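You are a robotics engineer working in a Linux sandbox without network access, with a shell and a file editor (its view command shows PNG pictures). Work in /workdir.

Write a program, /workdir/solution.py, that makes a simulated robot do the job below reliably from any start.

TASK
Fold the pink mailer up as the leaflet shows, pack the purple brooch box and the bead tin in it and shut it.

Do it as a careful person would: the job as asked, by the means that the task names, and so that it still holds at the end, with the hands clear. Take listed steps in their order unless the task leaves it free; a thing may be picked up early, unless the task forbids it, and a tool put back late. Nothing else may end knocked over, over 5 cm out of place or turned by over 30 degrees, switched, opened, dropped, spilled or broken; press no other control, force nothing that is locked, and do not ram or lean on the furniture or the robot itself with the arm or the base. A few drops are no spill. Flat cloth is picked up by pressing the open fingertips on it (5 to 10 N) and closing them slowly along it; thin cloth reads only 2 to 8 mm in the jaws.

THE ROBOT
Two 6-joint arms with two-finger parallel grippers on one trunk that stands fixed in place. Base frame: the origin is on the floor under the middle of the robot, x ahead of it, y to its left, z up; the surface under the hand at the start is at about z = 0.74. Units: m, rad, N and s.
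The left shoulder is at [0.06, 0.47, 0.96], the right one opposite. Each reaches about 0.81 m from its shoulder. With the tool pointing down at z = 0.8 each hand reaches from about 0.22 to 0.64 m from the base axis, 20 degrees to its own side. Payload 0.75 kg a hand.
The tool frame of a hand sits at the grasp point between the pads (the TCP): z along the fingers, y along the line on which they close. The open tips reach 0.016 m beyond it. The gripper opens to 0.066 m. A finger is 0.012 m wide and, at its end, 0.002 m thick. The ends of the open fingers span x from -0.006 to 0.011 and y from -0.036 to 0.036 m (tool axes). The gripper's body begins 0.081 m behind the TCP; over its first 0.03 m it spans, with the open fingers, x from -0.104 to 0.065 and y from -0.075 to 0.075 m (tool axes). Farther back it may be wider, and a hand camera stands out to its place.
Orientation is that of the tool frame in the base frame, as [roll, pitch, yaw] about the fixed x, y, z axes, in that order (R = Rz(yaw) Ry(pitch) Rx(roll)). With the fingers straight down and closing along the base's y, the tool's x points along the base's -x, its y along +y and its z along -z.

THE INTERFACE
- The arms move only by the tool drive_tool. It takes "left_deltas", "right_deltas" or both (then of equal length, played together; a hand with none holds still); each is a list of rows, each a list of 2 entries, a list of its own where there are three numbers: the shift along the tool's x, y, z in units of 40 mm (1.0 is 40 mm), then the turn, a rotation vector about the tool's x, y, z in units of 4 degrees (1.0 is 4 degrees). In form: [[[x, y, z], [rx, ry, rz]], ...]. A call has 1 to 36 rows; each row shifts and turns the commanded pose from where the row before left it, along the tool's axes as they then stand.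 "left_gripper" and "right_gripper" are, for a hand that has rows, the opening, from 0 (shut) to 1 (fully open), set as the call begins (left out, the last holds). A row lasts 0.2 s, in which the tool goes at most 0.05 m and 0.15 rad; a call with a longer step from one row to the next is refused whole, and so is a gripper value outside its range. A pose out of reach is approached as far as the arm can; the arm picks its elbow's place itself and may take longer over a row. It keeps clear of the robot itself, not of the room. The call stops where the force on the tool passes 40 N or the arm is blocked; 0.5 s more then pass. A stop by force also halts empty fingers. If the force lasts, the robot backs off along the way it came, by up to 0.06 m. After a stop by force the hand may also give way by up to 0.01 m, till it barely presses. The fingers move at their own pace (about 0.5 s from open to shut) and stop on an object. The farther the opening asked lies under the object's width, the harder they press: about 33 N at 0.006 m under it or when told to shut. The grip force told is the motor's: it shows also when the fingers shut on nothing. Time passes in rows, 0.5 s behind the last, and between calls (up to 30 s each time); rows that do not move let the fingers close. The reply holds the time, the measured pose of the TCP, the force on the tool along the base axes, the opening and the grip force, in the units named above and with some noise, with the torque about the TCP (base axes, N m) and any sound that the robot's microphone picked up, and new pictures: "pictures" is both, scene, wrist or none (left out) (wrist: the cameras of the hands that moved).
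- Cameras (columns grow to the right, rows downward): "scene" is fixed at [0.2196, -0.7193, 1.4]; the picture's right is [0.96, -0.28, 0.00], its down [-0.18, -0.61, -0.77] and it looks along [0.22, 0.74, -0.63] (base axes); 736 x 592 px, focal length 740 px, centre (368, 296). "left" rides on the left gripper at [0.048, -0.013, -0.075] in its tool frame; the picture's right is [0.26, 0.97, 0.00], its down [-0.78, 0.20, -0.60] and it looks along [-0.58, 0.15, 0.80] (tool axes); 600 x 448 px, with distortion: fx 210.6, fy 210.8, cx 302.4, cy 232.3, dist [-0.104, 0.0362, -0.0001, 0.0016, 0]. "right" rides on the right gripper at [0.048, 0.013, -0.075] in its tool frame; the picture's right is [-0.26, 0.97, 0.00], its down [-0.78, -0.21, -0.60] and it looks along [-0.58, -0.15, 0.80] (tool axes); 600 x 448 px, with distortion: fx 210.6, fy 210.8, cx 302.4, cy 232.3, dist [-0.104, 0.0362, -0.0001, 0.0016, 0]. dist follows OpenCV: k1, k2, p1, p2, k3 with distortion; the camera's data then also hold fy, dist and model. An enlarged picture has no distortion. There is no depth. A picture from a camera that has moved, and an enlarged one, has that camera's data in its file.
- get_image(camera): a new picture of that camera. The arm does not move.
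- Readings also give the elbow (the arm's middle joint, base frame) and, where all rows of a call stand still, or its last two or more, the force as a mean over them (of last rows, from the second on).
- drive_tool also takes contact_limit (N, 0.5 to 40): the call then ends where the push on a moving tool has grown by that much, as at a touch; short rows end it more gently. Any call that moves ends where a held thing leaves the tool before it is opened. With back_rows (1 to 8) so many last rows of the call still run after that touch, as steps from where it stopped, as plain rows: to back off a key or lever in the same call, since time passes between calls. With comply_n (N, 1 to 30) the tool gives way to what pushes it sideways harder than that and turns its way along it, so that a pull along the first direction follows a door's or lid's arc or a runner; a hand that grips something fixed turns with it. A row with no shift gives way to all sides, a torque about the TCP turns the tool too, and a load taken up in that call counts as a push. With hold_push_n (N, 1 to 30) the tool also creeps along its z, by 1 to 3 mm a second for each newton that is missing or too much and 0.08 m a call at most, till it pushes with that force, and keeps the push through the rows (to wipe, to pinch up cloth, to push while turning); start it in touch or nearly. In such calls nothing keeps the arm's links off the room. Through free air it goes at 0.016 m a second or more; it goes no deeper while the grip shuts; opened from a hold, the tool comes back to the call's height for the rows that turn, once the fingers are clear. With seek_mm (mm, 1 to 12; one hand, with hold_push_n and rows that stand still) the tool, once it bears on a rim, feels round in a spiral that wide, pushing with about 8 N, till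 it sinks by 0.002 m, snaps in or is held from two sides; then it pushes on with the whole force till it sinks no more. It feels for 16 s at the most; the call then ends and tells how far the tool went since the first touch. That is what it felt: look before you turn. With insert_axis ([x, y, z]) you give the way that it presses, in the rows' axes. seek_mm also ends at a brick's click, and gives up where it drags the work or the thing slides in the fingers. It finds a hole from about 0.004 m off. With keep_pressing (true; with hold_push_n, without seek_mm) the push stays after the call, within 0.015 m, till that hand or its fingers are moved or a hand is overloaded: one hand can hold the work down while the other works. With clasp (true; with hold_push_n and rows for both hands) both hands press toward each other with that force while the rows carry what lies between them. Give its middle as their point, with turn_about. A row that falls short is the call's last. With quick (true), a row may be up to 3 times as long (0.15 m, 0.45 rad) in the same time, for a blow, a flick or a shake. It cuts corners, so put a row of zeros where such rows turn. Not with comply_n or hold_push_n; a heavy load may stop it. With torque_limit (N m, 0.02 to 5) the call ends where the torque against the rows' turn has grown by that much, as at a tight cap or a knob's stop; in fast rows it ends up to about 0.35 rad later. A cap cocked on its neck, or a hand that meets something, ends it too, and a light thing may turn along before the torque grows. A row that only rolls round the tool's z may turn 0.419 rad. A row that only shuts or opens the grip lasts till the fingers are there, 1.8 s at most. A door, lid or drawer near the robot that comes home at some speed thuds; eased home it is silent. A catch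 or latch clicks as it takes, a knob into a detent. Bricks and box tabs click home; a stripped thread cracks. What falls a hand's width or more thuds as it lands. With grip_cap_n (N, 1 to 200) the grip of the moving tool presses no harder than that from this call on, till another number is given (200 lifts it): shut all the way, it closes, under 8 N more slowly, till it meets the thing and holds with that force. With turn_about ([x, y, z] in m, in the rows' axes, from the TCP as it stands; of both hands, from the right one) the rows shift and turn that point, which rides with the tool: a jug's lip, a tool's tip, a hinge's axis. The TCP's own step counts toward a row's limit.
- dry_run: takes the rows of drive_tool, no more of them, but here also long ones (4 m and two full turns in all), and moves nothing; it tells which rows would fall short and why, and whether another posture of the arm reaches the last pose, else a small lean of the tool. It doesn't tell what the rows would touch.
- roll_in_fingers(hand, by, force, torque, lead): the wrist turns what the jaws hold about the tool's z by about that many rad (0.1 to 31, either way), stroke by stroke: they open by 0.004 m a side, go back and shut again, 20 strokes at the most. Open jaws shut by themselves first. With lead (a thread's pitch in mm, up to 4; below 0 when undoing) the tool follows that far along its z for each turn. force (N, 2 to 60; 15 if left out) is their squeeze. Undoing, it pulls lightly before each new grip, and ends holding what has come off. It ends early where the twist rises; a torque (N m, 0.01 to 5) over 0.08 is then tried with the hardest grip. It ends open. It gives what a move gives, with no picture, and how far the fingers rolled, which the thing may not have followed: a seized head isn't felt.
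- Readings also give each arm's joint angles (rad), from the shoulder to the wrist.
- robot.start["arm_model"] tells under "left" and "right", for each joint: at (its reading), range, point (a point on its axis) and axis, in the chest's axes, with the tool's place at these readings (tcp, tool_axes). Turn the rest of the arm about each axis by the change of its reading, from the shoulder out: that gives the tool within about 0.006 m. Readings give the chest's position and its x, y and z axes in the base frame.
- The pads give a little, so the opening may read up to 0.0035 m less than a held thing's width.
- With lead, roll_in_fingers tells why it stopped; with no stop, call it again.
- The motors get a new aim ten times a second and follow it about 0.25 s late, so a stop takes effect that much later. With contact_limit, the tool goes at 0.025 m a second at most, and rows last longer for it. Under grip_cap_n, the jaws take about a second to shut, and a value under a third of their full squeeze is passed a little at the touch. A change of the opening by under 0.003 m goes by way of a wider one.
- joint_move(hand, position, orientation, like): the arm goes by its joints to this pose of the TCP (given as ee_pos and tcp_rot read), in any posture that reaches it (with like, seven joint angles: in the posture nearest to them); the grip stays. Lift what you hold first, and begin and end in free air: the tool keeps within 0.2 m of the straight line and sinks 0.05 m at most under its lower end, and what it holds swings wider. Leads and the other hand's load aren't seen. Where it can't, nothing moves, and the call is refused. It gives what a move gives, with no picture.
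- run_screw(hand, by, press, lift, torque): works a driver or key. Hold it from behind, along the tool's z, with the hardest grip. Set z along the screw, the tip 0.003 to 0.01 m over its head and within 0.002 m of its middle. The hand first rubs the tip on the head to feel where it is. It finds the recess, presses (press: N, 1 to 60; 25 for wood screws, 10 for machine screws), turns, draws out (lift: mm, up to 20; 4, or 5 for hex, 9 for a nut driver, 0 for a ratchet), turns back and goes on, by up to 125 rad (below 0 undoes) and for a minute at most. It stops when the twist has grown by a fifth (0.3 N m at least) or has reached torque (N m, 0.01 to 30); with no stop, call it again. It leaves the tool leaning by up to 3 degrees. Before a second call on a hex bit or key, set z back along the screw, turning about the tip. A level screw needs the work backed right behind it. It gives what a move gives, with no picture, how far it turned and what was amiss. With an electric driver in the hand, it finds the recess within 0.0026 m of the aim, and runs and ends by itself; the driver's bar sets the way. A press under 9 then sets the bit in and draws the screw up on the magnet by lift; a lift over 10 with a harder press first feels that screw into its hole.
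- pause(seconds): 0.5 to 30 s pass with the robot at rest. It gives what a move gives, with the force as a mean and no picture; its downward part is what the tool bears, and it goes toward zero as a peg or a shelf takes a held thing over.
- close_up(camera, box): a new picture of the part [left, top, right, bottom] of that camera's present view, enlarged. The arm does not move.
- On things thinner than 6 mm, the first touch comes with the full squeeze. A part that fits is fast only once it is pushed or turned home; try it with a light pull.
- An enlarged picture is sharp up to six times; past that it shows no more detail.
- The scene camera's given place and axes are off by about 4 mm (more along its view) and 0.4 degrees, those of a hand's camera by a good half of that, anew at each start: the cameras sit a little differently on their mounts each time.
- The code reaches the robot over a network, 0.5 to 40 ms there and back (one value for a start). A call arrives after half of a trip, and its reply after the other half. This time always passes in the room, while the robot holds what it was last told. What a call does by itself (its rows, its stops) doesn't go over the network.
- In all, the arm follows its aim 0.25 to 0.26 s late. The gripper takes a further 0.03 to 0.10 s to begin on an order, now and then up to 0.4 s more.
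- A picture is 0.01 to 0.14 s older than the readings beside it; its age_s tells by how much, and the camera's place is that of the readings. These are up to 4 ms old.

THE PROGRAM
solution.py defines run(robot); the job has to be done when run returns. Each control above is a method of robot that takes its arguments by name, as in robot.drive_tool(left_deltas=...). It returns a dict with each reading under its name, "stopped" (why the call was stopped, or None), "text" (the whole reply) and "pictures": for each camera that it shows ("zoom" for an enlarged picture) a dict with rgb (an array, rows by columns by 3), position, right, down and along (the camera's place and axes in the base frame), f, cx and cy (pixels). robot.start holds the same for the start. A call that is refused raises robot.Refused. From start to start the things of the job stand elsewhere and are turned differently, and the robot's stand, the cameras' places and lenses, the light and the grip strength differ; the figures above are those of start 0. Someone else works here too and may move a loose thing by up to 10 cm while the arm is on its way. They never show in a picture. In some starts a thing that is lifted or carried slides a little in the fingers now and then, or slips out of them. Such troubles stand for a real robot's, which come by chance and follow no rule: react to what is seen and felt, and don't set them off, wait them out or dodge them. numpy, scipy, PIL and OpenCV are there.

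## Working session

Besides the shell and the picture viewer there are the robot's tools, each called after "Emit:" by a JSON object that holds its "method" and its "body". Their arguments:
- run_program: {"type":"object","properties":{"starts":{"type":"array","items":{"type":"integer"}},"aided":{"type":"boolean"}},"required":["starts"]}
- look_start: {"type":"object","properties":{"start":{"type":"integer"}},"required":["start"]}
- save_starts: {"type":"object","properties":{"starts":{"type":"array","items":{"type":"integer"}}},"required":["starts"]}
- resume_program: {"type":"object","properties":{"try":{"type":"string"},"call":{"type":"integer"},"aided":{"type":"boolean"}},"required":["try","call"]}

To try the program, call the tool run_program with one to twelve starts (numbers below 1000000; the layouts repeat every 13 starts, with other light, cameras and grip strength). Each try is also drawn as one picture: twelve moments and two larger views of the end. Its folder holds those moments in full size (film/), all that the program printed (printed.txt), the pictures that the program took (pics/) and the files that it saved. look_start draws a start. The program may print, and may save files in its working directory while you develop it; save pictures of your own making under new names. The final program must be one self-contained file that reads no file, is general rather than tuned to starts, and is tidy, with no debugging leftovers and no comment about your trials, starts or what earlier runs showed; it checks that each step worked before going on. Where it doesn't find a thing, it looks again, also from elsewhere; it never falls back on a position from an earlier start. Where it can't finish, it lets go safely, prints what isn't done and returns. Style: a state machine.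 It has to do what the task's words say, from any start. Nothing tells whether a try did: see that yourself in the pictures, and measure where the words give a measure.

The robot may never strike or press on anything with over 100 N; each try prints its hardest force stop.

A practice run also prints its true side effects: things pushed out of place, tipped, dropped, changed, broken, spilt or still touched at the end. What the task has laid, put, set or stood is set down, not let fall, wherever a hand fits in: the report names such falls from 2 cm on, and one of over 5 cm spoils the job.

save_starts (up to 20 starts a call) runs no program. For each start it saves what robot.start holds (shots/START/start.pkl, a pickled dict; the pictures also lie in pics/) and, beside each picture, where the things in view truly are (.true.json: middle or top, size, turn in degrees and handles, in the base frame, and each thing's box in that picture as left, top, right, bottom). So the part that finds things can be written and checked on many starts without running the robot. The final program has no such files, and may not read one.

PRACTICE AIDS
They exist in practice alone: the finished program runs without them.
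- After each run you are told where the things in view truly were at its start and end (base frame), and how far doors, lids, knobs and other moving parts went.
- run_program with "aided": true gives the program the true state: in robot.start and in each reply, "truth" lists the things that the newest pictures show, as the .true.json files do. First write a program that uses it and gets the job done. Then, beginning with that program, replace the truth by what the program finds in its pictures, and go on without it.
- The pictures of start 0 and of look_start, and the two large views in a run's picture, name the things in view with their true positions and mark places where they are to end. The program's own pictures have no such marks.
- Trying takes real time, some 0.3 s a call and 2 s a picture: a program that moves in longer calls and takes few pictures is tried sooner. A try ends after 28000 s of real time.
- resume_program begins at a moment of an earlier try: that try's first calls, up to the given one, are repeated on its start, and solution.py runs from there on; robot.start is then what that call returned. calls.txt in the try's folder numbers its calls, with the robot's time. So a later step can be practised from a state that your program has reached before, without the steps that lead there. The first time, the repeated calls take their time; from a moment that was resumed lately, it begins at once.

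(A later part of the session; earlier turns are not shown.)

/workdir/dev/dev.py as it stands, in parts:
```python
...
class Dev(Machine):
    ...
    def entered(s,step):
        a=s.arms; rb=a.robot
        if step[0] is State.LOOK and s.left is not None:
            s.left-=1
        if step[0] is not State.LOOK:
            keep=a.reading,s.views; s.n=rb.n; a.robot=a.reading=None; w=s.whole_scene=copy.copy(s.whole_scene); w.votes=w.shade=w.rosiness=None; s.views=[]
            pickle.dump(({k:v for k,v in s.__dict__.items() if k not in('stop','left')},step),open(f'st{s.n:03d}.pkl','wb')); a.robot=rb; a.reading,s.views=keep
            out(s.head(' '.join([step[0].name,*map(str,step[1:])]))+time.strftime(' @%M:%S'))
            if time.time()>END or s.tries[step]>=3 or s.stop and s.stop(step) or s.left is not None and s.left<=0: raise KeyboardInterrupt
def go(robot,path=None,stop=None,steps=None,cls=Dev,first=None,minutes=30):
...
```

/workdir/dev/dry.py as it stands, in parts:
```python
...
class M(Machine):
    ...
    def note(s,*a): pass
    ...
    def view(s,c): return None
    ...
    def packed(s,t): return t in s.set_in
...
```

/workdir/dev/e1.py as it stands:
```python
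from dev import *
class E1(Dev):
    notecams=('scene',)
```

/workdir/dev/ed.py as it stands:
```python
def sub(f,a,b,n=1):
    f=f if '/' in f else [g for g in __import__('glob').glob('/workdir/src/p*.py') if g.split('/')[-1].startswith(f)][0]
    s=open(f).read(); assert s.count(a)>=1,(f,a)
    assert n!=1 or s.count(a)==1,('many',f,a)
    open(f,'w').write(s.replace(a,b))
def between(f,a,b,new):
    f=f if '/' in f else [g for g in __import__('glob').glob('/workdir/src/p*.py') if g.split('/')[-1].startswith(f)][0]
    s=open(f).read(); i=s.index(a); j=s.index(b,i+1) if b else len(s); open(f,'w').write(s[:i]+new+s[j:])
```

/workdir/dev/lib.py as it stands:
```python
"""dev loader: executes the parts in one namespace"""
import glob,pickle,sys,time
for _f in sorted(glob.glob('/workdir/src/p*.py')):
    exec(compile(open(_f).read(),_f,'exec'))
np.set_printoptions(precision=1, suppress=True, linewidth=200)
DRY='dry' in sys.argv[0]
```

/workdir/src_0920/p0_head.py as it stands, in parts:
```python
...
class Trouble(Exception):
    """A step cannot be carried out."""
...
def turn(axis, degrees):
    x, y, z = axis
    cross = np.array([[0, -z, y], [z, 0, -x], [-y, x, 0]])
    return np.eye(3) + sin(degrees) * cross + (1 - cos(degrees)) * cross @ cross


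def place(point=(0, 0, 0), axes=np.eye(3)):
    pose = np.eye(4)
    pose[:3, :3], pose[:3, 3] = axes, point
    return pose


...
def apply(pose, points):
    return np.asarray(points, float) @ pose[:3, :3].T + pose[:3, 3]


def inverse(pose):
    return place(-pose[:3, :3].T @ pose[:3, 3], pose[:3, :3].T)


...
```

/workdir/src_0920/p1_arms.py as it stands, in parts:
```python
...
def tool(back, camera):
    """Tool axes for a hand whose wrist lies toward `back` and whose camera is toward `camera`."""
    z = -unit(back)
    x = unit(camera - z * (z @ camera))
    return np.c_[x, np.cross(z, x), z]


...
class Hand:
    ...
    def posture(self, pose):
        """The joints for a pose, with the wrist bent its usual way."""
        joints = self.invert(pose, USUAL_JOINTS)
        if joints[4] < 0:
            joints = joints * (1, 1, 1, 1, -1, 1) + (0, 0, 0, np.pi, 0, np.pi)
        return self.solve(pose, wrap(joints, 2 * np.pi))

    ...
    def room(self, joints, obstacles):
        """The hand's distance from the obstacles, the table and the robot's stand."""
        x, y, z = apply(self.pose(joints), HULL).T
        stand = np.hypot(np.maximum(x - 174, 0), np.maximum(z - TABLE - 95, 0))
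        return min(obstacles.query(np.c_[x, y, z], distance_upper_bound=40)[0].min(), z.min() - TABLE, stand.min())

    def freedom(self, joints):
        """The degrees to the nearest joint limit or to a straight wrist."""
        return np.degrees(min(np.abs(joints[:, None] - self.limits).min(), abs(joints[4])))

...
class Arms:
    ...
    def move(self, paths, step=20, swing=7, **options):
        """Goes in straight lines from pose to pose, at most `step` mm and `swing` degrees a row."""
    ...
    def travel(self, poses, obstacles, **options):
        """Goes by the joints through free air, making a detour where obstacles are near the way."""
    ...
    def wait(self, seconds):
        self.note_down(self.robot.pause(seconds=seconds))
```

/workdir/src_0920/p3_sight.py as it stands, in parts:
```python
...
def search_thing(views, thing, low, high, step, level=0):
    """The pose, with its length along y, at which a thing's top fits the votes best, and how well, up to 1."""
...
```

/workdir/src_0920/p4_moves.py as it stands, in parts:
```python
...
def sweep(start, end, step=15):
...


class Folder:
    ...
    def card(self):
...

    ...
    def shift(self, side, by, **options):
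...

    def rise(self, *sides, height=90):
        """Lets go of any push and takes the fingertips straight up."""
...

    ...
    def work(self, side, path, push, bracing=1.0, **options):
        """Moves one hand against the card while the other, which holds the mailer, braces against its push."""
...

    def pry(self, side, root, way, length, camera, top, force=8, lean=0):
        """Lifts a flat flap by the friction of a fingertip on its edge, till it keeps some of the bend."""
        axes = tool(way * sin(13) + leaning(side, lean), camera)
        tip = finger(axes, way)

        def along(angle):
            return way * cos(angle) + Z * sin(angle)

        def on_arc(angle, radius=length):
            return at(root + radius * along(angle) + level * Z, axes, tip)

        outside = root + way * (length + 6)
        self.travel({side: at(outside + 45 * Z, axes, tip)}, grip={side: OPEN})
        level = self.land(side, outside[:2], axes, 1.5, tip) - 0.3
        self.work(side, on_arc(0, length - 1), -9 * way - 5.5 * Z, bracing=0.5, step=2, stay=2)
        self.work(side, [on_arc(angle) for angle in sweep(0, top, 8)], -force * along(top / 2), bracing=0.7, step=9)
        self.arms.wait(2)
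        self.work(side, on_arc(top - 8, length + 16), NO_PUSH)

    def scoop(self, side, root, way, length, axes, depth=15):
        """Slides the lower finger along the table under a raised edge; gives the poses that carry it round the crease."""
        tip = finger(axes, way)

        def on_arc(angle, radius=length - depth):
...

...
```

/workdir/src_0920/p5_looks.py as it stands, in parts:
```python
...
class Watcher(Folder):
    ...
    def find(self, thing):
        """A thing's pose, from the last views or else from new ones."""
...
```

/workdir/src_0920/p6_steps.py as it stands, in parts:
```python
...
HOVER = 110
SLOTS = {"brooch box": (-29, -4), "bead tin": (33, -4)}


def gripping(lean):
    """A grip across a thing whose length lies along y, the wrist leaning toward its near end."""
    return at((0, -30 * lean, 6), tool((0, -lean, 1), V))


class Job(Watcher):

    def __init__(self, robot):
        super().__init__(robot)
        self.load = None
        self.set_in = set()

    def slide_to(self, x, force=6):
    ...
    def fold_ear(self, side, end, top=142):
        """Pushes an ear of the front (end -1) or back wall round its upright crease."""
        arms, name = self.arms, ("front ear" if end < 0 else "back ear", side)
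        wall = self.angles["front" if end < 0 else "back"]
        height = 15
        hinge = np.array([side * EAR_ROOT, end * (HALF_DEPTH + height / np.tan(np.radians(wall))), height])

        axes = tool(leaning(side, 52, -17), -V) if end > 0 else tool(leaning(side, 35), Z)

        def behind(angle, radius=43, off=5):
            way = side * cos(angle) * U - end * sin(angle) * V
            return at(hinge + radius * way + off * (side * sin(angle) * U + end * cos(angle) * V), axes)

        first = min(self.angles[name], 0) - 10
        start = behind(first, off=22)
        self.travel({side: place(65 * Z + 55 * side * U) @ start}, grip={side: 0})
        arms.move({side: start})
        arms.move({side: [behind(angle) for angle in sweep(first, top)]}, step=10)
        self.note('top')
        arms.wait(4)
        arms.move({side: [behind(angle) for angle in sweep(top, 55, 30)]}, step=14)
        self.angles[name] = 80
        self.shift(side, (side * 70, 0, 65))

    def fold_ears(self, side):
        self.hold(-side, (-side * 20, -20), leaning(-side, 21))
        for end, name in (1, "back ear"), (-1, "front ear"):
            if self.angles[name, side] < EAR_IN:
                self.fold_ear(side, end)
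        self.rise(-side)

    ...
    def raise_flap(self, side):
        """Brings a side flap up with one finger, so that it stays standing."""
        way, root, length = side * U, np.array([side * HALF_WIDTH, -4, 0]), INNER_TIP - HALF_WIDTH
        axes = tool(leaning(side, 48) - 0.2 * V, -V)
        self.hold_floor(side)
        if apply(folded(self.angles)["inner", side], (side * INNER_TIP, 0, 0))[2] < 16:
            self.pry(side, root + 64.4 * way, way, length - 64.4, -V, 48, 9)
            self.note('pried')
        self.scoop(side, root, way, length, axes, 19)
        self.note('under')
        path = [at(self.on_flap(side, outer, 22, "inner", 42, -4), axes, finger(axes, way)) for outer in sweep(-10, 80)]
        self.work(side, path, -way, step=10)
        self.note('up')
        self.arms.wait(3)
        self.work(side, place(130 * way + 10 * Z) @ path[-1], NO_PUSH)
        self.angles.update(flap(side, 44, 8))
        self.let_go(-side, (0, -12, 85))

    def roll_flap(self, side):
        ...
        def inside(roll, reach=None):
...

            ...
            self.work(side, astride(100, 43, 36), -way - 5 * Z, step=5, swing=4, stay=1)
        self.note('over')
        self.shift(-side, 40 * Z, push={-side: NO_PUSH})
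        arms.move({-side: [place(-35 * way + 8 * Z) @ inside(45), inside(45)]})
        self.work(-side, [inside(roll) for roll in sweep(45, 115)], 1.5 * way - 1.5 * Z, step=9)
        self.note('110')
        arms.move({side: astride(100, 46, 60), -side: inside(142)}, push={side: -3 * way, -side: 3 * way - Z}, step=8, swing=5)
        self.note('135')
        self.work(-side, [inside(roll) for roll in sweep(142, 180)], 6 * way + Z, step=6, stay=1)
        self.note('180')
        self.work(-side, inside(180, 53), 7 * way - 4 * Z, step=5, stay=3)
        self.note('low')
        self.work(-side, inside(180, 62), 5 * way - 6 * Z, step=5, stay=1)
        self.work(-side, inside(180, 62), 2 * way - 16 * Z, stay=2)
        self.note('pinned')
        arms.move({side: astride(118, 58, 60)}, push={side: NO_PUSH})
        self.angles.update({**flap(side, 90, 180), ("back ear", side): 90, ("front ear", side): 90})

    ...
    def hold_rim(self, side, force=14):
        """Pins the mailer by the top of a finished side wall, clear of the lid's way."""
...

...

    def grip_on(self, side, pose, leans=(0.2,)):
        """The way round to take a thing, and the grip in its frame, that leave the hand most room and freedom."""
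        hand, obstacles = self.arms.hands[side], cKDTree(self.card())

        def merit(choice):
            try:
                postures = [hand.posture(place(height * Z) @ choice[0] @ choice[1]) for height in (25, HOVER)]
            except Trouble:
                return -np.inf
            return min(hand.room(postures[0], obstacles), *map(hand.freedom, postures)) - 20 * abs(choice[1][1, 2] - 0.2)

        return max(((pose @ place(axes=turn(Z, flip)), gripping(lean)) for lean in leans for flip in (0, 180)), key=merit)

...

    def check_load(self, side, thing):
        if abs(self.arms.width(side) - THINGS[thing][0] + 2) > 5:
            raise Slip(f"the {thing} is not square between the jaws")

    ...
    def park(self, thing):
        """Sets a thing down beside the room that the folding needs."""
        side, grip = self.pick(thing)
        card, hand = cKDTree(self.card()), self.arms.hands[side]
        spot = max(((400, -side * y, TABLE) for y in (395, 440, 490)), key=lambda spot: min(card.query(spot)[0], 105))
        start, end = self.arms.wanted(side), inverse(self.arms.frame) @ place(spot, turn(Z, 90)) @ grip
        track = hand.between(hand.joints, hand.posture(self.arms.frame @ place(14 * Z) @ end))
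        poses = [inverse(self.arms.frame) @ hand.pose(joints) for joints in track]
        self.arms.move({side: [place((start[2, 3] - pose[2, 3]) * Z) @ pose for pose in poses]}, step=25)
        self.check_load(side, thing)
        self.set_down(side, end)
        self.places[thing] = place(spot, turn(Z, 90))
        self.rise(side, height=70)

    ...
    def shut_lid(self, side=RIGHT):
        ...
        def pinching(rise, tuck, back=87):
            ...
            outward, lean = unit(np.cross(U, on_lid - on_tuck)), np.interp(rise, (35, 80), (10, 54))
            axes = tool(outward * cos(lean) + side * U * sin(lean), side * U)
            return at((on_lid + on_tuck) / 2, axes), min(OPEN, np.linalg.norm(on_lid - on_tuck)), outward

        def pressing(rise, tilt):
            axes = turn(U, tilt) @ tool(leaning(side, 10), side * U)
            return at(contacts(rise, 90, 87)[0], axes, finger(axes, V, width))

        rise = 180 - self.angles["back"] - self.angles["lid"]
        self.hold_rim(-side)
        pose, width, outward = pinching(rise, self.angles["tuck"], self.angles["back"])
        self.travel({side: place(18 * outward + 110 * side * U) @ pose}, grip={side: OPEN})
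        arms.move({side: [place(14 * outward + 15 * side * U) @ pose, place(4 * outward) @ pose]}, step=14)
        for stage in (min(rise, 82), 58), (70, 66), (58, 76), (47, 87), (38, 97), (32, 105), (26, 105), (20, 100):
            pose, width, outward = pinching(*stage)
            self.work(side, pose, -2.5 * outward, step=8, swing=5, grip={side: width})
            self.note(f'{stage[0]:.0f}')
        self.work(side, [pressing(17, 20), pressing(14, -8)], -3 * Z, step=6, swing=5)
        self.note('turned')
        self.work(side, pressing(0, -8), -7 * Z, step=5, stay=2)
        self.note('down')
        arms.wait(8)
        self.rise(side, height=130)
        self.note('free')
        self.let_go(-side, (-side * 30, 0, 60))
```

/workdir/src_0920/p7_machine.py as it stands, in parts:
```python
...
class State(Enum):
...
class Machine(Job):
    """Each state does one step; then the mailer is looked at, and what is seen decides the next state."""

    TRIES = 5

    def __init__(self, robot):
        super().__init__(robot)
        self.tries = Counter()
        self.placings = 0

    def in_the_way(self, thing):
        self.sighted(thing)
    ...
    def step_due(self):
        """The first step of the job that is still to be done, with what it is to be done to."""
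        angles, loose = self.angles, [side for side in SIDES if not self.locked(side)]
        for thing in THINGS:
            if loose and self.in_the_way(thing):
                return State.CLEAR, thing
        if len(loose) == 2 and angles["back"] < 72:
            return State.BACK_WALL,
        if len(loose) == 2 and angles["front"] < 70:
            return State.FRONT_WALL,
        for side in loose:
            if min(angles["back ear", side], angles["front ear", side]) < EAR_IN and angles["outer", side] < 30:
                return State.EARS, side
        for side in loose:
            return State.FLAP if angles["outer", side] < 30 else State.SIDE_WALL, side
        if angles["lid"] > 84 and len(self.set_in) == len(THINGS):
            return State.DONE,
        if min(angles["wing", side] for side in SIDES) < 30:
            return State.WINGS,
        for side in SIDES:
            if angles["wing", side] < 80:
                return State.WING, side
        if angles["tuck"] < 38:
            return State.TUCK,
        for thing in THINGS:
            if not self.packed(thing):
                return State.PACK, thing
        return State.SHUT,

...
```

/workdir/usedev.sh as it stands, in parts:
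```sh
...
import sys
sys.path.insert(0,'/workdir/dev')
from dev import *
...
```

```bash
cd /workdir; cat dev/ed.py; cat usedev.sh; cat > /tmp/edit1.py <<'EOF'
import sys; sys.path.insert(0,'/workdir/dev')
from ed import *
between('p4','        self.work(side, on_arc(0, length - 1), -9 * way - 5.5 * Z','        self.arms.wait(2)',
'''        self.work(side, on_arc(0, length - 1), -9 * way - 5.5 * Z, bracing=0.5, step=2, stay=2)
        self.work(side, on_arc(0, length - 1), -force * way - 0.5 * Z, bracing=0.8, stay=3)
        self.note(f'edge {(self.tip(side, tip) - root) @ way - length:.1f}')
        for start, end, step in (0, 16, 4), (16, top, 9):
            push = -force * along((start + end) / 2 - 4)
            self.work(side, [on_arc(angle) for angle in sweep(start, end, 8)], push, bracing=0.8, step=step)
        self.note(f'arc {np.linalg.norm(self.tip(side, tip) - root) - length:.1f}')
''')
sub('p4','def pry(self, side, root, way, length, camera, top, force=8, lean=0):','def pry(self, side, root, way, length, camera, top, force=9, lean=0):')
sub('p6','length - 64.4, -V, 48, 9)','length - 64.4, -V, 48)')
sub('p6',"            self.note('pried')\n","")
sub('p6','        height = 15\n','        height = 22 if end < 0 else 17\n')
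sub('p6','''            if self.angles[name, side] < EAR_IN:
                self.fold_ear(side, end)
''','''            if self.ear_out(name, side):
                self.fold_ear(side, end)
''')
sub('p6','''    def fold_ears(self, side):
''','''    def ear_out(self, name, side):
        return (name, side) not in self.ears_folded or self.angles[name, side] < EAR_IN

    def fold_ears(self, side):
''')
sub('p6','''        self.angles[name] = 80
''','''        self.angles[name] = 80
        self.ears_folded.add(name)
''')
sub('p6','''        self.set_in = set()
''','''        self.ears_folded, self.set_in = set(), set()
''')
sub('p7','''if min(angles["back ear", side], angles["front ear", side]) < EAR_IN and angles["outer", side] < 30:''',
'''if angles["outer", side] < 30 and (self.ear_out("back ear", side) or self.ear_out("front ear", side)):''')
between('p6',"        self.work(-side, [inside(roll) for roll in sweep(142, 180)]","        self.work(-side, inside(180, 62), 5 * way - 6 * Z",
'''        for _ in range(3):
            self.work(-side, [inside(roll) for roll in sweep(135, 172)], 5 * way + Z, step=6, stay=1)
            self.note('172')
            self.work(-side, [inside(160, 40), inside(160, 53)], way - Z, step=6)
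            self.work(-side, inside(180, 53), 8 * way - Z, step=5, stay=3)
            self.note('low')
            if (self.tip(side) - self.tip(-side)) @ way < 7.5:
                break
''')
between('p6',"        rise = 180 - self.angles[\"back\"] - self.angles[\"lid\"]","        self.work(side, pressing(0, -8)",
'''        rise, width = 180 - self.angles["back"] - self.angles["lid"], 46
        self.hold_rim(-side)
        if rise > 24 or self.angles["tuck"] < 70:
            pose, width, outward = pinching(rise, self.angles["tuck"], self.angles["back"])
            self.travel({side: place(18 * outward + 110 * side * U) @ pose}, grip={side: OPEN})
            arms.move({side: [place(14 * outward + 15 * side * U) @ pose, place(4 * outward) @ pose]}, step=14)
            against = 0
            for stage, tuck in (82, 58), (70, 66), (58, 76), (48, 87), (41, 98), (37, 104), (34, 108), (26, 107), (20, 100):
                pose, width, outward = pinching(min(stage, rise), tuck)
                self.work(side, pose, against * V - 2.5 * outward, step=8, swing=5, grip={side: width}, stay=1)
                against = np.clip(against + 0.18 * (apply(pose, TIP) - self.tip(side))[1], -2, 5)
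                self.note(f'{stage:.0f} {against:.1f}')
            self.work(side, [pressing(17, 20), pressing(14, -8)], -3 * Z, step=6, swing=5)
        else:
            self.travel({side: pressing(rise + 20, -8)}, grip={side: width})
        self.note('turned')
''')
between('p7','        if angles["lid"] > 84 and len','        return State.SHUT,',
'''        shutting = angles["lid"] > 30 and len(self.set_in) == len(THINGS)
        if shutting and angles["lid"] > 84:
            return State.DONE,
        if min(angles["wing", side] for side in SIDES) < 30:
            return State.WINGS,
        for side in SIDES:
            if angles["wing", side] < 80:
                return State.WING, side
        if not shutting and angles["tuck"] < 38:
            return State.TUCK,
        for thing in THINGS:
            if not shutting and not self.packed(thing):
                return State.PACK, thing
''')
sub('p7','TRIES = 5','TRIES = 7')
# leans
sub('p6','''def gripping(lean):
    """A grip across a thing whose length lies along y, the wrist leaning toward its near end."""
    return at((0, -30 * lean, 6), tool((0, -lean, 1), V))


''','')
sub('p6','''SLOTS = {"brooch box": (-29, -4), "bead tin": (33, -4)}

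''','''SLOTS = {"brooch box": (-29, -4), "bead tin": (33, -4)}
GRIP = at((0, -6, 6), tool((0, -0.2, 1), V))    # across a thing whose length lies along y

''')
between('p6','    def grip_on(self','    def check_load',
'''    def best_way_round(self, side, pose):
        """Of a thing's two like poses, the one whose grip leaves the hand most room and freedom."""
        hand, obstacles = self.arms.hands[side], cKDTree(self.card())

        def merit(pose):
            try:
                postures = [hand.posture(place(height * Z) @ pose @ GRIP) for height in (25, HOVER)]
            except Trouble:
                return -np.inf
            return min(hand.room(postures[0], obstacles), *map(hand.freedom, postures))

        return max(pose, pose @ place(axes=turn(Z, 180)), key=merit)

    def pick(self, thing):
        """Looks at a thing from straight above and lifts it a little; gives the hand's side."""
        arms, pose = self.arms, self.places[thing]
        for _ in range(4):
            side = RIGHT if pose[1, 3] < 0 else LEFT
            expected = self.best_way_round(side, pose)
            self.travel({side: place(HOVER * Z) @ inverse(arms.frame) @ expected @ GRIP}, grip={side: OPEN}, stay=1)
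            above = self.views = [self.view(self.cameras[side])]
            middle = self.find(thing)[:2, 3]
            pose, score = search_thing(self.views, thing, middle - 8, middle + 8, 1)
            pose = min(pose, pose @ place(axes=turn(Z, 180)), key=lambda pose: gap(pose, expected)[1])
            self.note(f'hover {thing} {score:.2f}', pose)
            if self.views is above and max(gap(pose, expected)) < 14:
                break
        else:
            raise Trouble(f"the {thing} does not stay where it is seen")
        held = inverse(arms.frame) @ pose @ GRIP
        arms.move({side: [place(35 * Z) @ held, held]}, step=15, stay=1)
        arms.move({side: held}, grip={side: 0}, stay=4)
        self.check_load(side, thing)
        self.load = side
        self.shift(side, 14 * Z, step=7)
        return side

''')
sub('p6','''        side, grip = self.pick(thing)
        card,''','''        side = self.pick(thing)
        card,''')
sub('p6','place(spot, turn(Z, 90)) @ grip','place(spot, turn(Z, 90)) @ GRIP')
sub('p6','''        side, grip = self.pick(thing)
        end = place((*SLOTS[thing], CARD)) @ grip
        self.rise(side, height=45)
''','''        side = self.pick(thing)
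        end = place((*SLOTS[thing], CARD)) @ GRIP
        self.rise(side, height=45 if np.linalg.norm(self.tip(side)) > 260 else 96)
''')
EOF
python /tmp/edit1.py && cd dev && python dry.py | grep -E "^==|total|Error|Trying|Trace" | head -30; cd ..; diff <(cat src_0920/p4*) <(cat src/p4*)
```

```text
def sub(f,a,b,n=1):
    f=f if '/' in f else [g for g in __import__('glob').glob('/workdir/src/p*.py') if g.split('/')[-1].startswith(f)][0]
    s=open(f).read(); assert s.count(a)>=1,(f,a)
    assert n!=1 or s.count(a)==1,('many',f,a)
    open(f,'w').write(s.replace(a,b))
def between(f,a,b,new):
    f=f if '/' in f else [g for g in __import__('glob').glob('/workdir/src/p*.py') if g.split('/')[-1].startswith(f)][0]
    s=open(f).read(); i=s.index(a); j=s.index(b,i+1) if b else len(s); open(f,'w').write(s[:i]+new+s[j:])
#!/bin/bash
# usage: usedev.sh 'args to go'
cat > /workdir/solution.py <<F
import sys
sys.path.insert(0,'/workdir/dev')
from dev import *
def run(robot):
    $2
    go(robot,$1)
F
== 0s SURVEY [0. 0. 0.]
== 51s CLEAR brooch box [340.  50. -90.]
== 72s CLEAR bead tin [340.  50. -90.]
== 96s PLACE 306 [340.  50. -90.]
== 123s BACK_WALL [306.   0. -90.]
== 210s FRONT_WALL [424.  20. -95.]
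== 265s EARS -1 [424.  20. -95.]
== 319s EARS 1 [424.  20. -95.]
== 374s FLAP -1 [424.  20. -95.]
== 419s SIDE_WALL -1 [424.  20. -95.]
== 487s FLAP 1 [424.  20. -95.]
== 533s SIDE_WALL 1 [424.  20. -95.]
== 601s PLACE 380 [424.  20. -95.]
== 617s WINGS [380.   0. -90.]
== 641s WING -1 [380.   0. -90.]
== 679s WING 1 [380.   0. -90.]
== 716s TUCK [380.   0. -90.]
== 750s PACK brooch box [380.   0. -90.]
== 779s PACK bead tin [380.   0. -90.]
== 808s SHUT [380.   0. -90.]
total 857 s 408 calls
78c78
<     def pry(self, side, root, way, length, camera, top, force=8, lean=0):
---
>     def pry(self, side, root, way, length, camera, top, force=9, lean=0):
93c93,98
<         self.work(side, [on_arc(angle) for angle in sweep(0, top, 8)], -force * along(top / 2), bracing=0.7, step=9)
---
>         self.work(side, on_arc(0, length - 1), -force * way - 0.5 * Z, bracing=0.8, stay=3)
>         self.note(f'edge {(self.tip(side, tip) - root) @ way - length:.1f}')
>         for start, end, step in (0, 16, 4), (16, top, 9):
>             push = -force * along((start + end) / 2 - 4)
>             self.work(side, [on_arc(angle) for angle in sweep(start, end, 8)], push, bracing=0.8, step=step)
>         self.note(f'arc {np.linalg.norm(self.tip(side, tip) - root) - length:.1f}')
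```

```bash
cd /workdir; cat > solution.py <<'EOF'
import sys
sys.path.insert(0,'/workdir/dev')
from e1 import *
def run(robot):
    go(robot,cls=E1,minutes=50)
EOF
sed -i 's/s.tries\[step\]>=3/s.tries[step]>=4/' dev/dev.py; cp -r src src_1030
```

```text
(no output)
```

Emit:
{"method": "run_program", "body": {"starts": [0,1,4,8,11,15,16,18,20,22,23,25], "aided": true}}

```text
start 0: the program ran to its end; ended at 900 s after 533 calls; force stops 0; side effects: none; picture: runs/078_start0/film.png
truly, at the start (base frame, m): pink mailer middle [0.333, 0.057, 0.741], turned -123.0 degrees; purple brooch box middle [0.285, 0.367, 0.749], turned 43.0 degrees; pink mailer inside top [0.337, 0.055, 0.743], turned -123.0 degrees; bead tin middle [0.316, -0.266, 0.748], turned -38.0 degrees; pink mailer right back ear middle [0.343, -0.095, 0.741], turned to 0.0 degrees (shut 90.0, open 0.0); pink mailer left inner wall middle [0.44, 0.222, 0.741], turned to 0.0 degrees (shut 90.0, open 0.0); pink mailer left wall top middle [0.422, 0.194, 0.741], turned to 0.0 degrees (shut 90.0, open 0.0); pink mailer right outer wall middle [0.263, -0.051, 0.741], turned to 0.0 degrees (shut 90.0, open 0.0); pink mailer right wall top middle [0.245, -0.079, 0.741], turned to 0.0 degrees (shut 90.0, open 0.0); pink mailer left outer wall middle [0.404, 0.166, 0.741], turned to 0.0 degrees (shut 90.0, open 0.0); pink mailer right lid wing middle [0.428, -0.135, 0.741], turned to 0.0 degrees (shut 90.0, open 0.0); pink mailer back wall middle [0.411, 0.007, 0.741], turned to -0.0 degrees (shut 90.0, open 0.0); pink mailer right inner wall middle [0.227, -0.107, 0.741], turned to 0.0 degrees (shut 90.0, open 0.0); pink mailer left front ear middle [0.324, 0.209, 0.741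], turned to -0.0 degrees (shut 90.0, open 0.0); pink mailer lid middle [0.487, -0.042, 0.741], turned to -0.0 degrees (shut 90.0, open 0.0); pink mailer right front ear middle [0.191, 0.004, 0.741], turned to -0.0 degrees (shut 90.0, open 0.0)
truly, at the end (base frame, m): pink mailer middle [0.423, -0.003, 0.742], turned -90.0 degrees; purple brooch box middle [0.404, 0.393, 0.749], turned 0.0 degrees; pink mailer inside top [0.427, -0.003, 0.743], turned -90.0 degrees; bead tin middle [0.398, -0.398, 0.748], turned -1.0 degrees; pink mailer right front ear middle [0.383, -0.103, 0.775], turned to 78.7 degrees (shut 90.0, open 0.0); pink mailer left front ear middle [0.384, 0.097, 0.775], turned to 81.2 degrees (shut 90.0, open 0.0); pink mailer right lid wing middle [0.509, -0.113, 0.861], turned to -0.3 degrees (shut 90.0, open 0.0); pink mailer left lid wing middle [0.511, 0.107, 0.861], turned to -1.3 degrees (shut 90.0, open 0.0); pink mailer front wall middle [0.356, -0.002, 0.771], turned to 80.6 degrees (shut 90.0, open 0.0); pink mailer right back ear middle [0.463, -0.102, 0.776], turned to 80.8 degrees (shut 90.0, open 0.0); pink mailer left back ear middle [0.465, 0.097, 0.776], turned to 80.2 degrees (shut 90.0, open 0.0); pink mailer right outer wall middle [0.422, -0.132, 0.742], turned to -0.0 degrees (shut 90.0, open 0.0); pink mailer right wall top middle [0.422, -0.165, 0.742], turned to -0.1 degrees (shut 90.0, open 0.0); pink mailer left outer wall middle [0.424, 0.127, 0.742], turned to 0.0 degrees (shut 90.0, open 0.0); pink mailer left wall top middle [0.424, 0.16, 0.742], turned to -0.1 degrees (shut 90.0, open 0.0); pink mailer right inner wall middle [0.422, -0.199, 0.741], turned to 0.1 degrees (shut 90.0, open 0.0)
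truly, parts that move: pink mailer right back ear turns from 90 (shut) to 0 (open) degrees: 0 at the start, -31.2 to 141.7 on the way, 80.8 at the end; pink mailer left inner wall turns from 90 (shut) to 0 (open) degrees: 0 at the start, -0.1 to 4.2 on the way, 0 at the end; pink mailer left wall top turns from 90 (shut) to 0 (open) degrees: 0 at the start, -0.2 to 4.6 on the way, -0.1 at the end; pink mailer right outer wall turns from 90 (shut) to 0 (open) degrees: 0 at the start, 0 to 0.9 on the way, -0 at the end; pink mailer right wall top turns from 90 (shut) to 0 (open) degrees: 0 at the start, -0.1 to 0 on the way, -0.1 at the end; pink mailer left outer wall turns from 90 (shut) to 0 (open) degrees: 0 at the start, -0.8 to 4.2 on the way, 0 at the end; pink mailer right lid wing turns from 90 (shut) to 0 (open) degrees: 0 at the start, -0.4 to 0.6 on the way, -0.3 at the end; pink mailer back wall turns from 90 (shut) to 0 (open) degrees: -0 at the start, -0.1 to 149.1 on the way, 78.2 at the end
Trying to move the things clear of the blank: the bead tin is not square between the jaws.

start 1: the program ran to its end; ended at 774 s after 445 calls; force stops 1, the hardest at 40 N; side effects: none; picture: runs/078_start1/film.png
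truly, at the start (base frame, m): pink mailer middle [0.315, 0.084, 0.741], turned -72.0 degrees; purple brooch box middle [0.475, 0.369, 0.749], turned -166.0 degrees; pink mailer inside top [0.319, 0.085, 0.743], turned -72.0 degrees; bead tin middle [0.326, -0.308, 0.748], turned -28.0 degrees; pink mailer left back ear middle [0.365, 0.228, 0.741], turned to 0.0 degrees (shut 90.0, open 0.0); pink mailer left outer wall middle [0.276, 0.207, 0.741], turned to 0.0 degrees (shut 90.0, open 0.0); pink mailer left wall top middle [0.266, 0.239, 0.741], turned to 0.0 degrees (shut 90.0, open 0.0); pink mailer left lid wing middle [0.457, 0.243, 0.741], turned to 0.0 degrees (shut 90.0, open 0.0); pink mailer back wall middle [0.403, 0.111, 0.741], turned to -0.0 degrees (shut 90.0, open 0.0); pink mailer left inner wall middle [0.256, 0.271, 0.741], turned to 0.0 degrees (shut 90.0, open 0.0); pink mailer right wall top middle [0.364, -0.072, 0.741], turned to 0.0 degrees (shut 90.0, open 0.0); pink mailer right inner wall middle [0.374, -0.103, 0.741], turned to 0.0 degrees (shut 90.0, open 0.0); pink mailer lid middle [0.489, 0.139, 0.741], turned to -0.0 degrees (shut 90.0, open 0.0); pink mailer right outer wall middle [0.354, -0.039, 0.741], turned to 0.0 degrees (shut 90.0, open 0.0); pink mailer right front ear middle [0.266, -0.06, 0.741], turned to -0.0 degrees (shut 90.0, open 0.0); pink mailer left front ear middle [0.192, 0.173, 0.741], turned to -0.0 degrees (shut 90.0, open 0.0)
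truly, at the end (base frame, m): pink mailer middle [0.422, -0.001, 0.741], turned -90.0 degrees; purple brooch box middle [0.475, 0.369, 0.749], turned -166.0 degrees; pink mailer inside top [0.426, -0.001, 0.743], turned -90.0 degrees; bead tin middle [0.403, -0.394, 0.748], turned 0.0 degrees; pink mailer right front ear middle [0.383, -0.101, 0.774], turned to 79.1 degrees (shut 90.0, open 0.0); pink mailer left front ear middle [0.383, 0.098, 0.774], turned to 82.2 degrees (shut 90.0, open 0.0); pink mailer right lid wing middle [0.505, -0.111, 0.862], turned to 0.3 degrees (shut 90.0, open 0.0); pink mailer left lid wing middle [0.506, 0.109, 0.861], turned to -1.1 degrees (shut 90.0, open 0.0); pink mailer front wall middle [0.356, -0.001, 0.772], turned to 83.0 degrees (shut 90.0, open 0.0); pink mailer right back ear middle [0.462, -0.1, 0.775], turned to 81.9 degrees (shut 90.0, open 0.0); pink mailer left back ear middle [0.462, 0.097, 0.775], turned to 83.5 degrees (shut 90.0, open 0.0); pink mailer right outer wall middle [0.422, -0.13, 0.742], turned to 0.0 degrees (shut 90.0, open 0.0); pink mailer left outer wall middle [0.422, 0.128, 0.742], turned to 0.0 degrees (shut 90.0, open 0.0); pink mailer right wall top middle [0.422, -0.164, 0.742], turned to -0.1 degrees (shut 90.0, open 0.0); pink mailer left wall top middle [0.422, 0.162, 0.742], turned to -0.1 degrees (shut 90.0, open 0.0); pink mailer right inner wall middle [0.421, -0.197, 0.742], turned to 0.1 degrees (shut 90.0, open 0.0)
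truly, parts that move: pink mailer left back ear turns from 90 (shut) to 0 (open) degrees: 0 at the start, -43.4 to 145.9 on the way, 83.5 at the end; pink mailer left outer wall turns from 90 (shut) to 0 (open) degrees: 0 at the start, 0 to 2.7 on the way, 0 at the end; pink mailer left wall top turns from 90 (shut) to 0 (open) degrees: 0 at the start, -0.2 to 0.5 on the way, -0.1 at the end; pink mailer left lid wing turns from 90 (shut) to 0 (open) degrees: 0 at the start, -12.3 to 34.3 on the way, -1.1 at the end; pink mailer back wall turns from 90 (shut) to 0 (open) degrees: -0 at the start, -0.1 to 152.1 on the way, 79.5 at the end; pink mailer left inner wall turns from 90 (shut) to 0 (open) degrees: 0 at the start, 0 to 0.2 on the way, 0.1 at the end; pink mailer right wall top turns from 90 (shut) to 0 (open) degrees: 0 at the start, -0.1 to 0 on the way, -0.1 at the end; pink mailer right inner wall turns from 90 (shut) to 0 (open) degrees: 0 at the start, 0 to 0.1 on the way, 0.1 at the end
Trying to raise the side flaps: stopped in row 6 (left hand): the force on the tool passed its limit at 40 N (the readings are from after the stop); the commanded pose is now the measured one.

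start 4: the program ran to its end; ended at 987 s after 597 calls; force stops 0; side effects: none; picture: runs/078_start4/film.png
truly, at the start (base frame, m): pink mailer middle [0.295, 0.099, 0.741], turned -100.0 degrees; purple brooch box middle [0.475, 0.299, 0.749], turned -45.0 degrees; pink mailer inside top [0.299, 0.098, 0.743], turned -100.0 degrees; bead tin middle [0.43, -0.227, 0.748], turned 126.0 degrees; pink mailer right back ear middle [0.364, -0.037, 0.741], turned to 0.0 degrees (shut 90.0, open 0.0); pink mailer right outer wall middle [0.274, -0.028, 0.741], turned to 0.0 degrees (shut 90.0, open 0.0); pink mailer right wall top middle [0.268, -0.062, 0.741], turned to 0.0 degrees (shut 90.0, open 0.0); pink mailer left back ear middle [0.405, 0.204, 0.741], turned to 0.0 degrees (shut 90.0, open 0.0); pink mailer right inner wall middle [0.262, -0.094, 0.741], turned to 0.0 degrees (shut 90.0, open 0.0); pink mailer right lid wing middle [0.458, -0.04, 0.741], turned to 0.0 degrees (shut 90.0, open 0.0); pink mailer left inner wall middle [0.328, 0.292, 0.741], turned to 0.0 degrees (shut 90.0, open 0.0); pink mailer left lid wing middle [0.495, 0.176, 0.741], turned to 0.0 degrees (shut 90.0, open 0.0); pink mailer left wall top middle [0.323, 0.259, 0.741], turned to 0.0 degrees (shut 90.0, open 0.0); pink mailer back wall middle [0.386, 0.083, 0.741], turned to -0.0 degrees (shut 90.0, open 0.0); pink mailer left outer wall middle [0.317, 0.226, 0.741], turned to 0.0 degrees (shut 90.0, open 0.0); pink mailer lid middle [0.475, 0.068, 0.741], turned to -0.0 degrees (shut 90.0, open 0.0)
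truly, at the end (base frame, m): pink mailer middle [0.42, 0.004, 0.741], turned -89.0 degrees; purple brooch box middle [0.404, 0.438, 0.749], turned 1.0 degrees; pink mailer inside top [0.424, 0.004, 0.743], turned -89.0 degrees; bead tin middle [0.401, -0.398, 0.748], turned 0.0 degrees; pink mailer left wall top middle [0.418, 0.099, 0.803], turned to 76.3 degrees (shut 90.0, open 0.0); pink mailer right front ear middle [0.384, -0.097, 0.773], turned to 78.8 degrees (shut 90.0, open 0.0); pink mailer left front ear middle [0.381, 0.098, 0.774], turned to 89.5 degrees (shut 90.0, open 0.0); pink mailer right lid wing middle [0.497, -0.105, 0.863], turned to 0.1 degrees (shut 90.0, open 0.0); pink mailer left lid wing middle [0.492, 0.115, 0.863], turned to 1.8 degrees (shut 90.0, open 0.0); pink mailer left inner wall middle [0.418, 0.095, 0.774], turned to 102.9 degrees (shut 90.0, open 0.0); pink mailer left outer wall middle [0.418, 0.102, 0.772], turned to 89.7 degrees (shut 90.0, open 0.0); pink mailer front wall middle [0.355, 0.002, 0.772], turned to 83.7 degrees (shut 90.0, open 0.0); pink mailer right back ear middle [0.46, -0.094, 0.773], turned to 81.7 degrees (shut 90.0, open 0.0); pink mailer tuck flap middle [0.504, 0.005, 0.948], turned to 0.1 degrees (shut 90.0, open 0.0); pink mailer right wall top middle [0.423, -0.159, 0.742], turned to -0.7 degrees (shut 90.0, open 0.0); pink mailer right outer wall middle [0.423, -0.125, 0.742], turned to 0.7 degrees (shut 90.0, open 0.0)
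truly, parts that move: pink mailer right back ear turns from 90 (shut) to 0 (open) degrees: 0 at the start, -26.8 to 143.4 on the way, 81.7 at the end; pink mailer right outer wall turns from 90 (shut) to 0 (open) degrees: 0 at the start, -0.1 to 3.2 on the way, 0.7 at the end; pink mailer right wall top turns from 90 (shut) to 0 (open) degrees: 0 at the start, -0.7 to 5.1 on the way, -0.7 at the end; pink mailer left back ear turns from 90 (shut) to 0 (open) degrees: 0 at the start, -26.8 to 142.3 on the way, 89.5 at the end; pink mailer right inner wall turns from 90 (shut) to 0 (open) degrees: 0 at the start, -0.7 to 4.9 on the way, -0.7 at the end; pink mailer right lid wing turns from 90 (shut) to 0 (open) degrees: 0 at the start, 0 to 1 on the way, 0.1 at the end; pink mailer left inner wall turns from 90 (shut) to 0 (open) degrees: 0 at the start, -2.3 to 120.8 on the way, 102.9 at the end; pink mailer left lid wing turns from 90 (shut) to 0 (open) degrees: 0 at the start, -11.3 to 34.5 on the way, 1.8 at the end

start 8: the program ran to its end; ended at 465 s after 282 calls; force stops 0; side effects: none; picture: runs/078_start8/film.png
truly, at the start (base frame, m): pink mailer middle [0.348, 0.129, 0.741], turned -94.0 degrees; purple brooch box middle [0.313, 0.414, 0.749], turned -3.0 degrees; pink mailer inside top [0.352, 0.128, 0.743], turned -94.0 degrees; bead tin middle [0.401, -0.297, 0.748], turned 77.0 degrees; pink mailer right wall top middle [0.337, -0.034, 0.741], turned to 0.0 degrees (shut 90.0, open 0.0); pink mailer right outer wall middle [0.339, 0.0, 0.741], turned to 0.0 degrees (shut 90.0, open 0.0); pink mailer right inner wall middle [0.335, -0.067, 0.741], turned to 0.0 degrees (shut 90.0, open 0.0); pink mailer left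 back ear middle [0.446, 0.245, 0.741], turned to 0.0 degrees (shut 90.0, open 0.0); pink mailer right back ear middle [0.43, 0.001, 0.741], turned to 0.0 degrees (shut 90.0, open 0.0); pink mailer left inner wall middle [0.36, 0.324, 0.741], turned to 0.0 degrees (shut 90.0, open 0.0); pink mailer left wall top middle [0.358, 0.291, 0.741], turned to 0.0 degrees (shut 90.0, open 0.0); pink mailer right front ear middle [0.249, 0.012, 0.741], turned to -0.0 degrees (shut 90.0, open 0.0); pink mailer left lid wing middle [0.538, 0.226, 0.741], turned to 0.0 degrees (shut 90.0, open 0.0); pink mailer left outer wall middle [0.356, 0.257, 0.741], turned to 0.0 degrees (shut 90.0, open 0.0); pink mailer back wall middle [0.44, 0.123, 0.741], turned to -0.0 degrees (shut 90.0, open 0.0); pink mailer right lid wing middle [0.524, 0.007, 0.741], turned to 0.0 degrees (shut 90.0, open 0.0)
truly, at the end (base frame, m): pink mailer middle [0.312, 0.002, 0.742], turned -93.0 degrees; purple brooch box middle [0.409, 0.486, 0.749], turned -1.0 degrees; pink mailer inside top [0.316, 0.001, 0.743], turned -93.0 degrees; bead tin middle [0.401, -0.401, 0.748], turned 180.0 degrees; pink mailer right front ear middle [0.215, -0.116, 0.742], turned to 0.1 degrees (shut 90.0, open 0.0); pink mailer left front ear middle [0.228, 0.128, 0.742], turned to 0.1 degrees (shut 90.0, open 0.0); pink mailer right outer wall middle [0.306, -0.127, 0.742], turned to 0.0 degrees (shut 90.0, open 0.0); pink mailer right wall top middle [0.304, -0.161, 0.742], turned to -0.1 degrees (shut 90.0, open 0.0); pink mailer right inner wall middle [0.302, -0.194, 0.742], turned to 0.1 degrees (shut 90.0, open 0.0); pink mailer left outer wall middle [0.319, 0.13, 0.742], turned to 0.0 degrees (shut 90.0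, open 0.0); pink mailer left wall top middle [0.321, 0.164, 0.742], turned to -0.0 degrees (shut 90.0, open 0.0); pink mailer left inner wall middle [0.322, 0.197, 0.742], turned to 0.0 degrees (shut 90.0, open 0.0); pink mailer front wall middle [0.221, 0.006, 0.742], turned to 0.0 degrees (shut 90.0, open 0.0); pink mailer right back ear middle [0.397, -0.125, 0.742], turned to 0.1 degrees (shut 90.0, open 0.0); pink mailer left back ear middle [0.409, 0.119, 0.742], turned to 0.0 degrees (shut 90.0, open 0.0); pink mailer back wall middle [0.404, -0.003, 0.742], turned to -0.0 degrees (shut 90.0, open 0.0)
truly, parts that move: pink mailer right wall top turns from 90 (shut) to 0 (open) degrees: 0 at the start, -0.1 to 0 on the way, -0.1 at the end; pink mailer right outer wall turns from 90 (shut) to 0 (open) degrees: 0 at the start, 0 to 0.1 on the way, 0 at the end; pink mailer right inner wall turns from 90 (shut) to 0 (open) degrees: 0 at the start, -0.1 to 0.1 on the way, 0.1 at the end; pink mailer left back ear turns from 90 (shut) to 0 (open) degrees: 0 at the start, 0 to 0 on the way, 0 at the end; pink mailer right back ear turns from 90 (shut) to 0 (open) degrees: 0 at the start, 0 to 0.1 on the way, 0.1 at the end; pink mailer left inner wall turns from 90 (shut) to 0 (open) degrees: 0 at the start, 0 to 0.3 on the way, 0 at the end; pink mailer left wall top turns from 90 (shut) to 0 (open) degrees: 0 at the start, -0.3 to 0 on the way, -0 at the end; pink mailer right front ear turns from 90 (shut) to 0 (open) degrees: -0 at the start, -0 to 0.1 on the way, 0.1 at the end
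Trying to raise the back wall: the wing is not between the jaws.
Trying to raise the back wall: the wing is not between the jaws.
Trying to raise the back wall: the wing is not between the jaws.
Trying to raise the back wall: the wing is not between the jaws.

start 11: the program ran to its end; ended at 1268 s after 788 calls; force stops 0; side effects: none; picture: runs/078_start11/film.png
truly, at the start (base frame, m): pink mailer middle [0.304, 0.0, 0.741], turned -88.0 degrees; purple brooch box middle [0.402, 0.331, 0.749], turned -103.0 degrees; pink mailer inside top [0.308, 0.001, 0.743], turned -88.0 degrees; bead tin middle [0.474, -0.226, 0.748], turned 56.0 degrees; pink mailer right outer wall middle [0.31, -0.128, 0.741], turned to 0.0 degrees (shut 90.0, open 0.0); pink mailer right wall top middle [0.311, -0.162, 0.741], turned to 0.0 degrees (shut 90.0, open 0.0); pink mailer right back ear middle [0.4, -0.118, 0.741], turned to 0.0 degrees (shut 90.0, open 0.0); pink mailer right inner wall middle [0.313, -0.196, 0.741], turned to 0.0 degrees (shut 90.0, open 0.0); pink mailer right front ear middle [0.219, -0.126, 0.741], turned to -0.0 degrees (shut 90.0, open 0.0); pink mailer left back ear middle [0.39, 0.126, 0.741], turned to 0.0 degrees (shut 90.0, open 0.0); pink mailer left inner wall middle [0.296, 0.196, 0.741], turned to 0.0 degrees (shut 90.0, open 0.0); pink mailer left wall top middle [0.297, 0.163, 0.741], turned to 0.0 degrees (shut 90.0, open 0.0); pink mailer back wall middle [0.397, 0.004, 0.741], turned to -0.0 degrees (shut 90.0, open 0.0); pink mailer left outer wall middle [0.299, 0.129, 0.741], turned to 0.0 degrees (shut 90.0, open 0.0); pink mailer right lid wing middle [0.493, -0.101, 0.741], turned to 0.0 degrees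 (shut 90.0, open 0.0); pink mailer front wall middle [0.213, -0.004, 0.741], turned to 0.0 degrees (shut 90.0, open 0.0)
truly, at the end (base frame, m): pink mailer middle [0.32, -0.109, 0.741], turned -34.0 degrees; purple brooch box middle [0.272, -0.07, 0.752], turned 56.0 degrees; pink mailer inside top [0.322, -0.106, 0.743], turned -34.0 degrees; bead tin middle [0.313, -0.099, 0.751], turned 56.0 degrees; pink mailer tuck flap middle [0.287, -0.158, 0.884], turned to 0.9 degrees (shut 90.0, open 0.0); pink mailer lid middle [0.327, -0.098, 0.836], turned to 57.5 degrees (shut 90.0, open 0.0); pink mailer front wall middle [0.284, -0.163, 0.772], turned to 83.5 degrees (shut 90.0, open 0.0); pink mailer left lid wing middle [0.247, -0.061, 0.818], turned to 88.7 degrees (shut 90.0, open 0.0); pink mailer left wall top middle [0.24, -0.057, 0.803], turned to 76.5 degrees (shut 90.0, open 0.0); pink mailer right lid wing middle [0.391, -0.157, 0.818], turned to 92.0 degrees (shut 90.0, open 0.0); pink mailer left front ear middle [0.22, -0.088, 0.774], turned to 89.8 degrees (shut 90.0, open 0.0); pink mailer right wall top middle [0.399, -0.162, 0.803], turned to 77.0 degrees (shut 90.0, open 0.0); pink mailer right front ear middle [0.378, -0.193, 0.774], turned to 89.7 degrees (shut 90.0, open 0.0); pink mailer left outer wall middle [0.238, -0.055, 0.772], turned to 89.7 degrees (shut 90.0, open 0.0); pink mailer left inner wall middle [0.244, -0.059, 0.774], turned to 102.7 degrees (shut 90.0, open 0.0); pink mailer right inner wall middle [0.396, -0.16, 0.774], turned to 102.2 degrees (shut 90.0, open 0.0)
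truly, parts that move: pink mailer right outer wall turns from 90 (shut) to 0 (open) degrees: 0 at the start, -0.1 to 91.6 on the way, 89.7 at the end; pink mailer right wall top turns from 90 (shut) to 0 (open) degrees: 0 at the start, -0.1 to 80.6 on the way, 77 at the end; pink mailer right back ear turns from 90 (shut) to 0 (open) degrees: 0 at the start, -35.7 to 143.5 on the way, 89.5 at the end; pink mailer right inner wall turns from 90 (shut) to 0 (open) degrees: 0 at the start, -0.2 to 111.1 on the way, 102.2 at the end; pink mailer right front ear turns from 90 (shut) to 0 (open) degrees: -0 at the start, -31.3 to 144.9 on the way, 89.7 at the end; pink mailer left back ear turns from 90 (shut) to 0 (open) degrees: 0 at the start, -35.7 to 141.7 on the way, 89.6 at the end; pink mailer left inner wall turns from 90 (shut) to 0 (open) degrees: 0 at the start, -0.1 to 114.5 on the way, 102.7 at the end; pink mailer left wall top turns from 90 (shut) to 0 (open) degrees: 0 at the start, -0.2 to 79.4 on the way, 76.5 at the end
Trying to raise the back wall: the wing is not between the jaws.
Trying to bring the mailer into reach: the left hand cannot reach its place.
Trying to bring the mailer into reach: a pose is out of reach.
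While drawing back: the left hand cannot reach its place.
While drawing back: the left hand cannot reach its place.
Trying to roll the side walls over the ears: the left hand cannot reach its place.
Trying to bring the mailer into reach: the left hand cannot reach its place.
Trying to bring the mailer into reach: the left hand cannot reach its place.
Trying to bring the mailer into reach: the left hand cannot reach its place.
Trying to roll the side walls over the ears: the left hand cannot reach its place.
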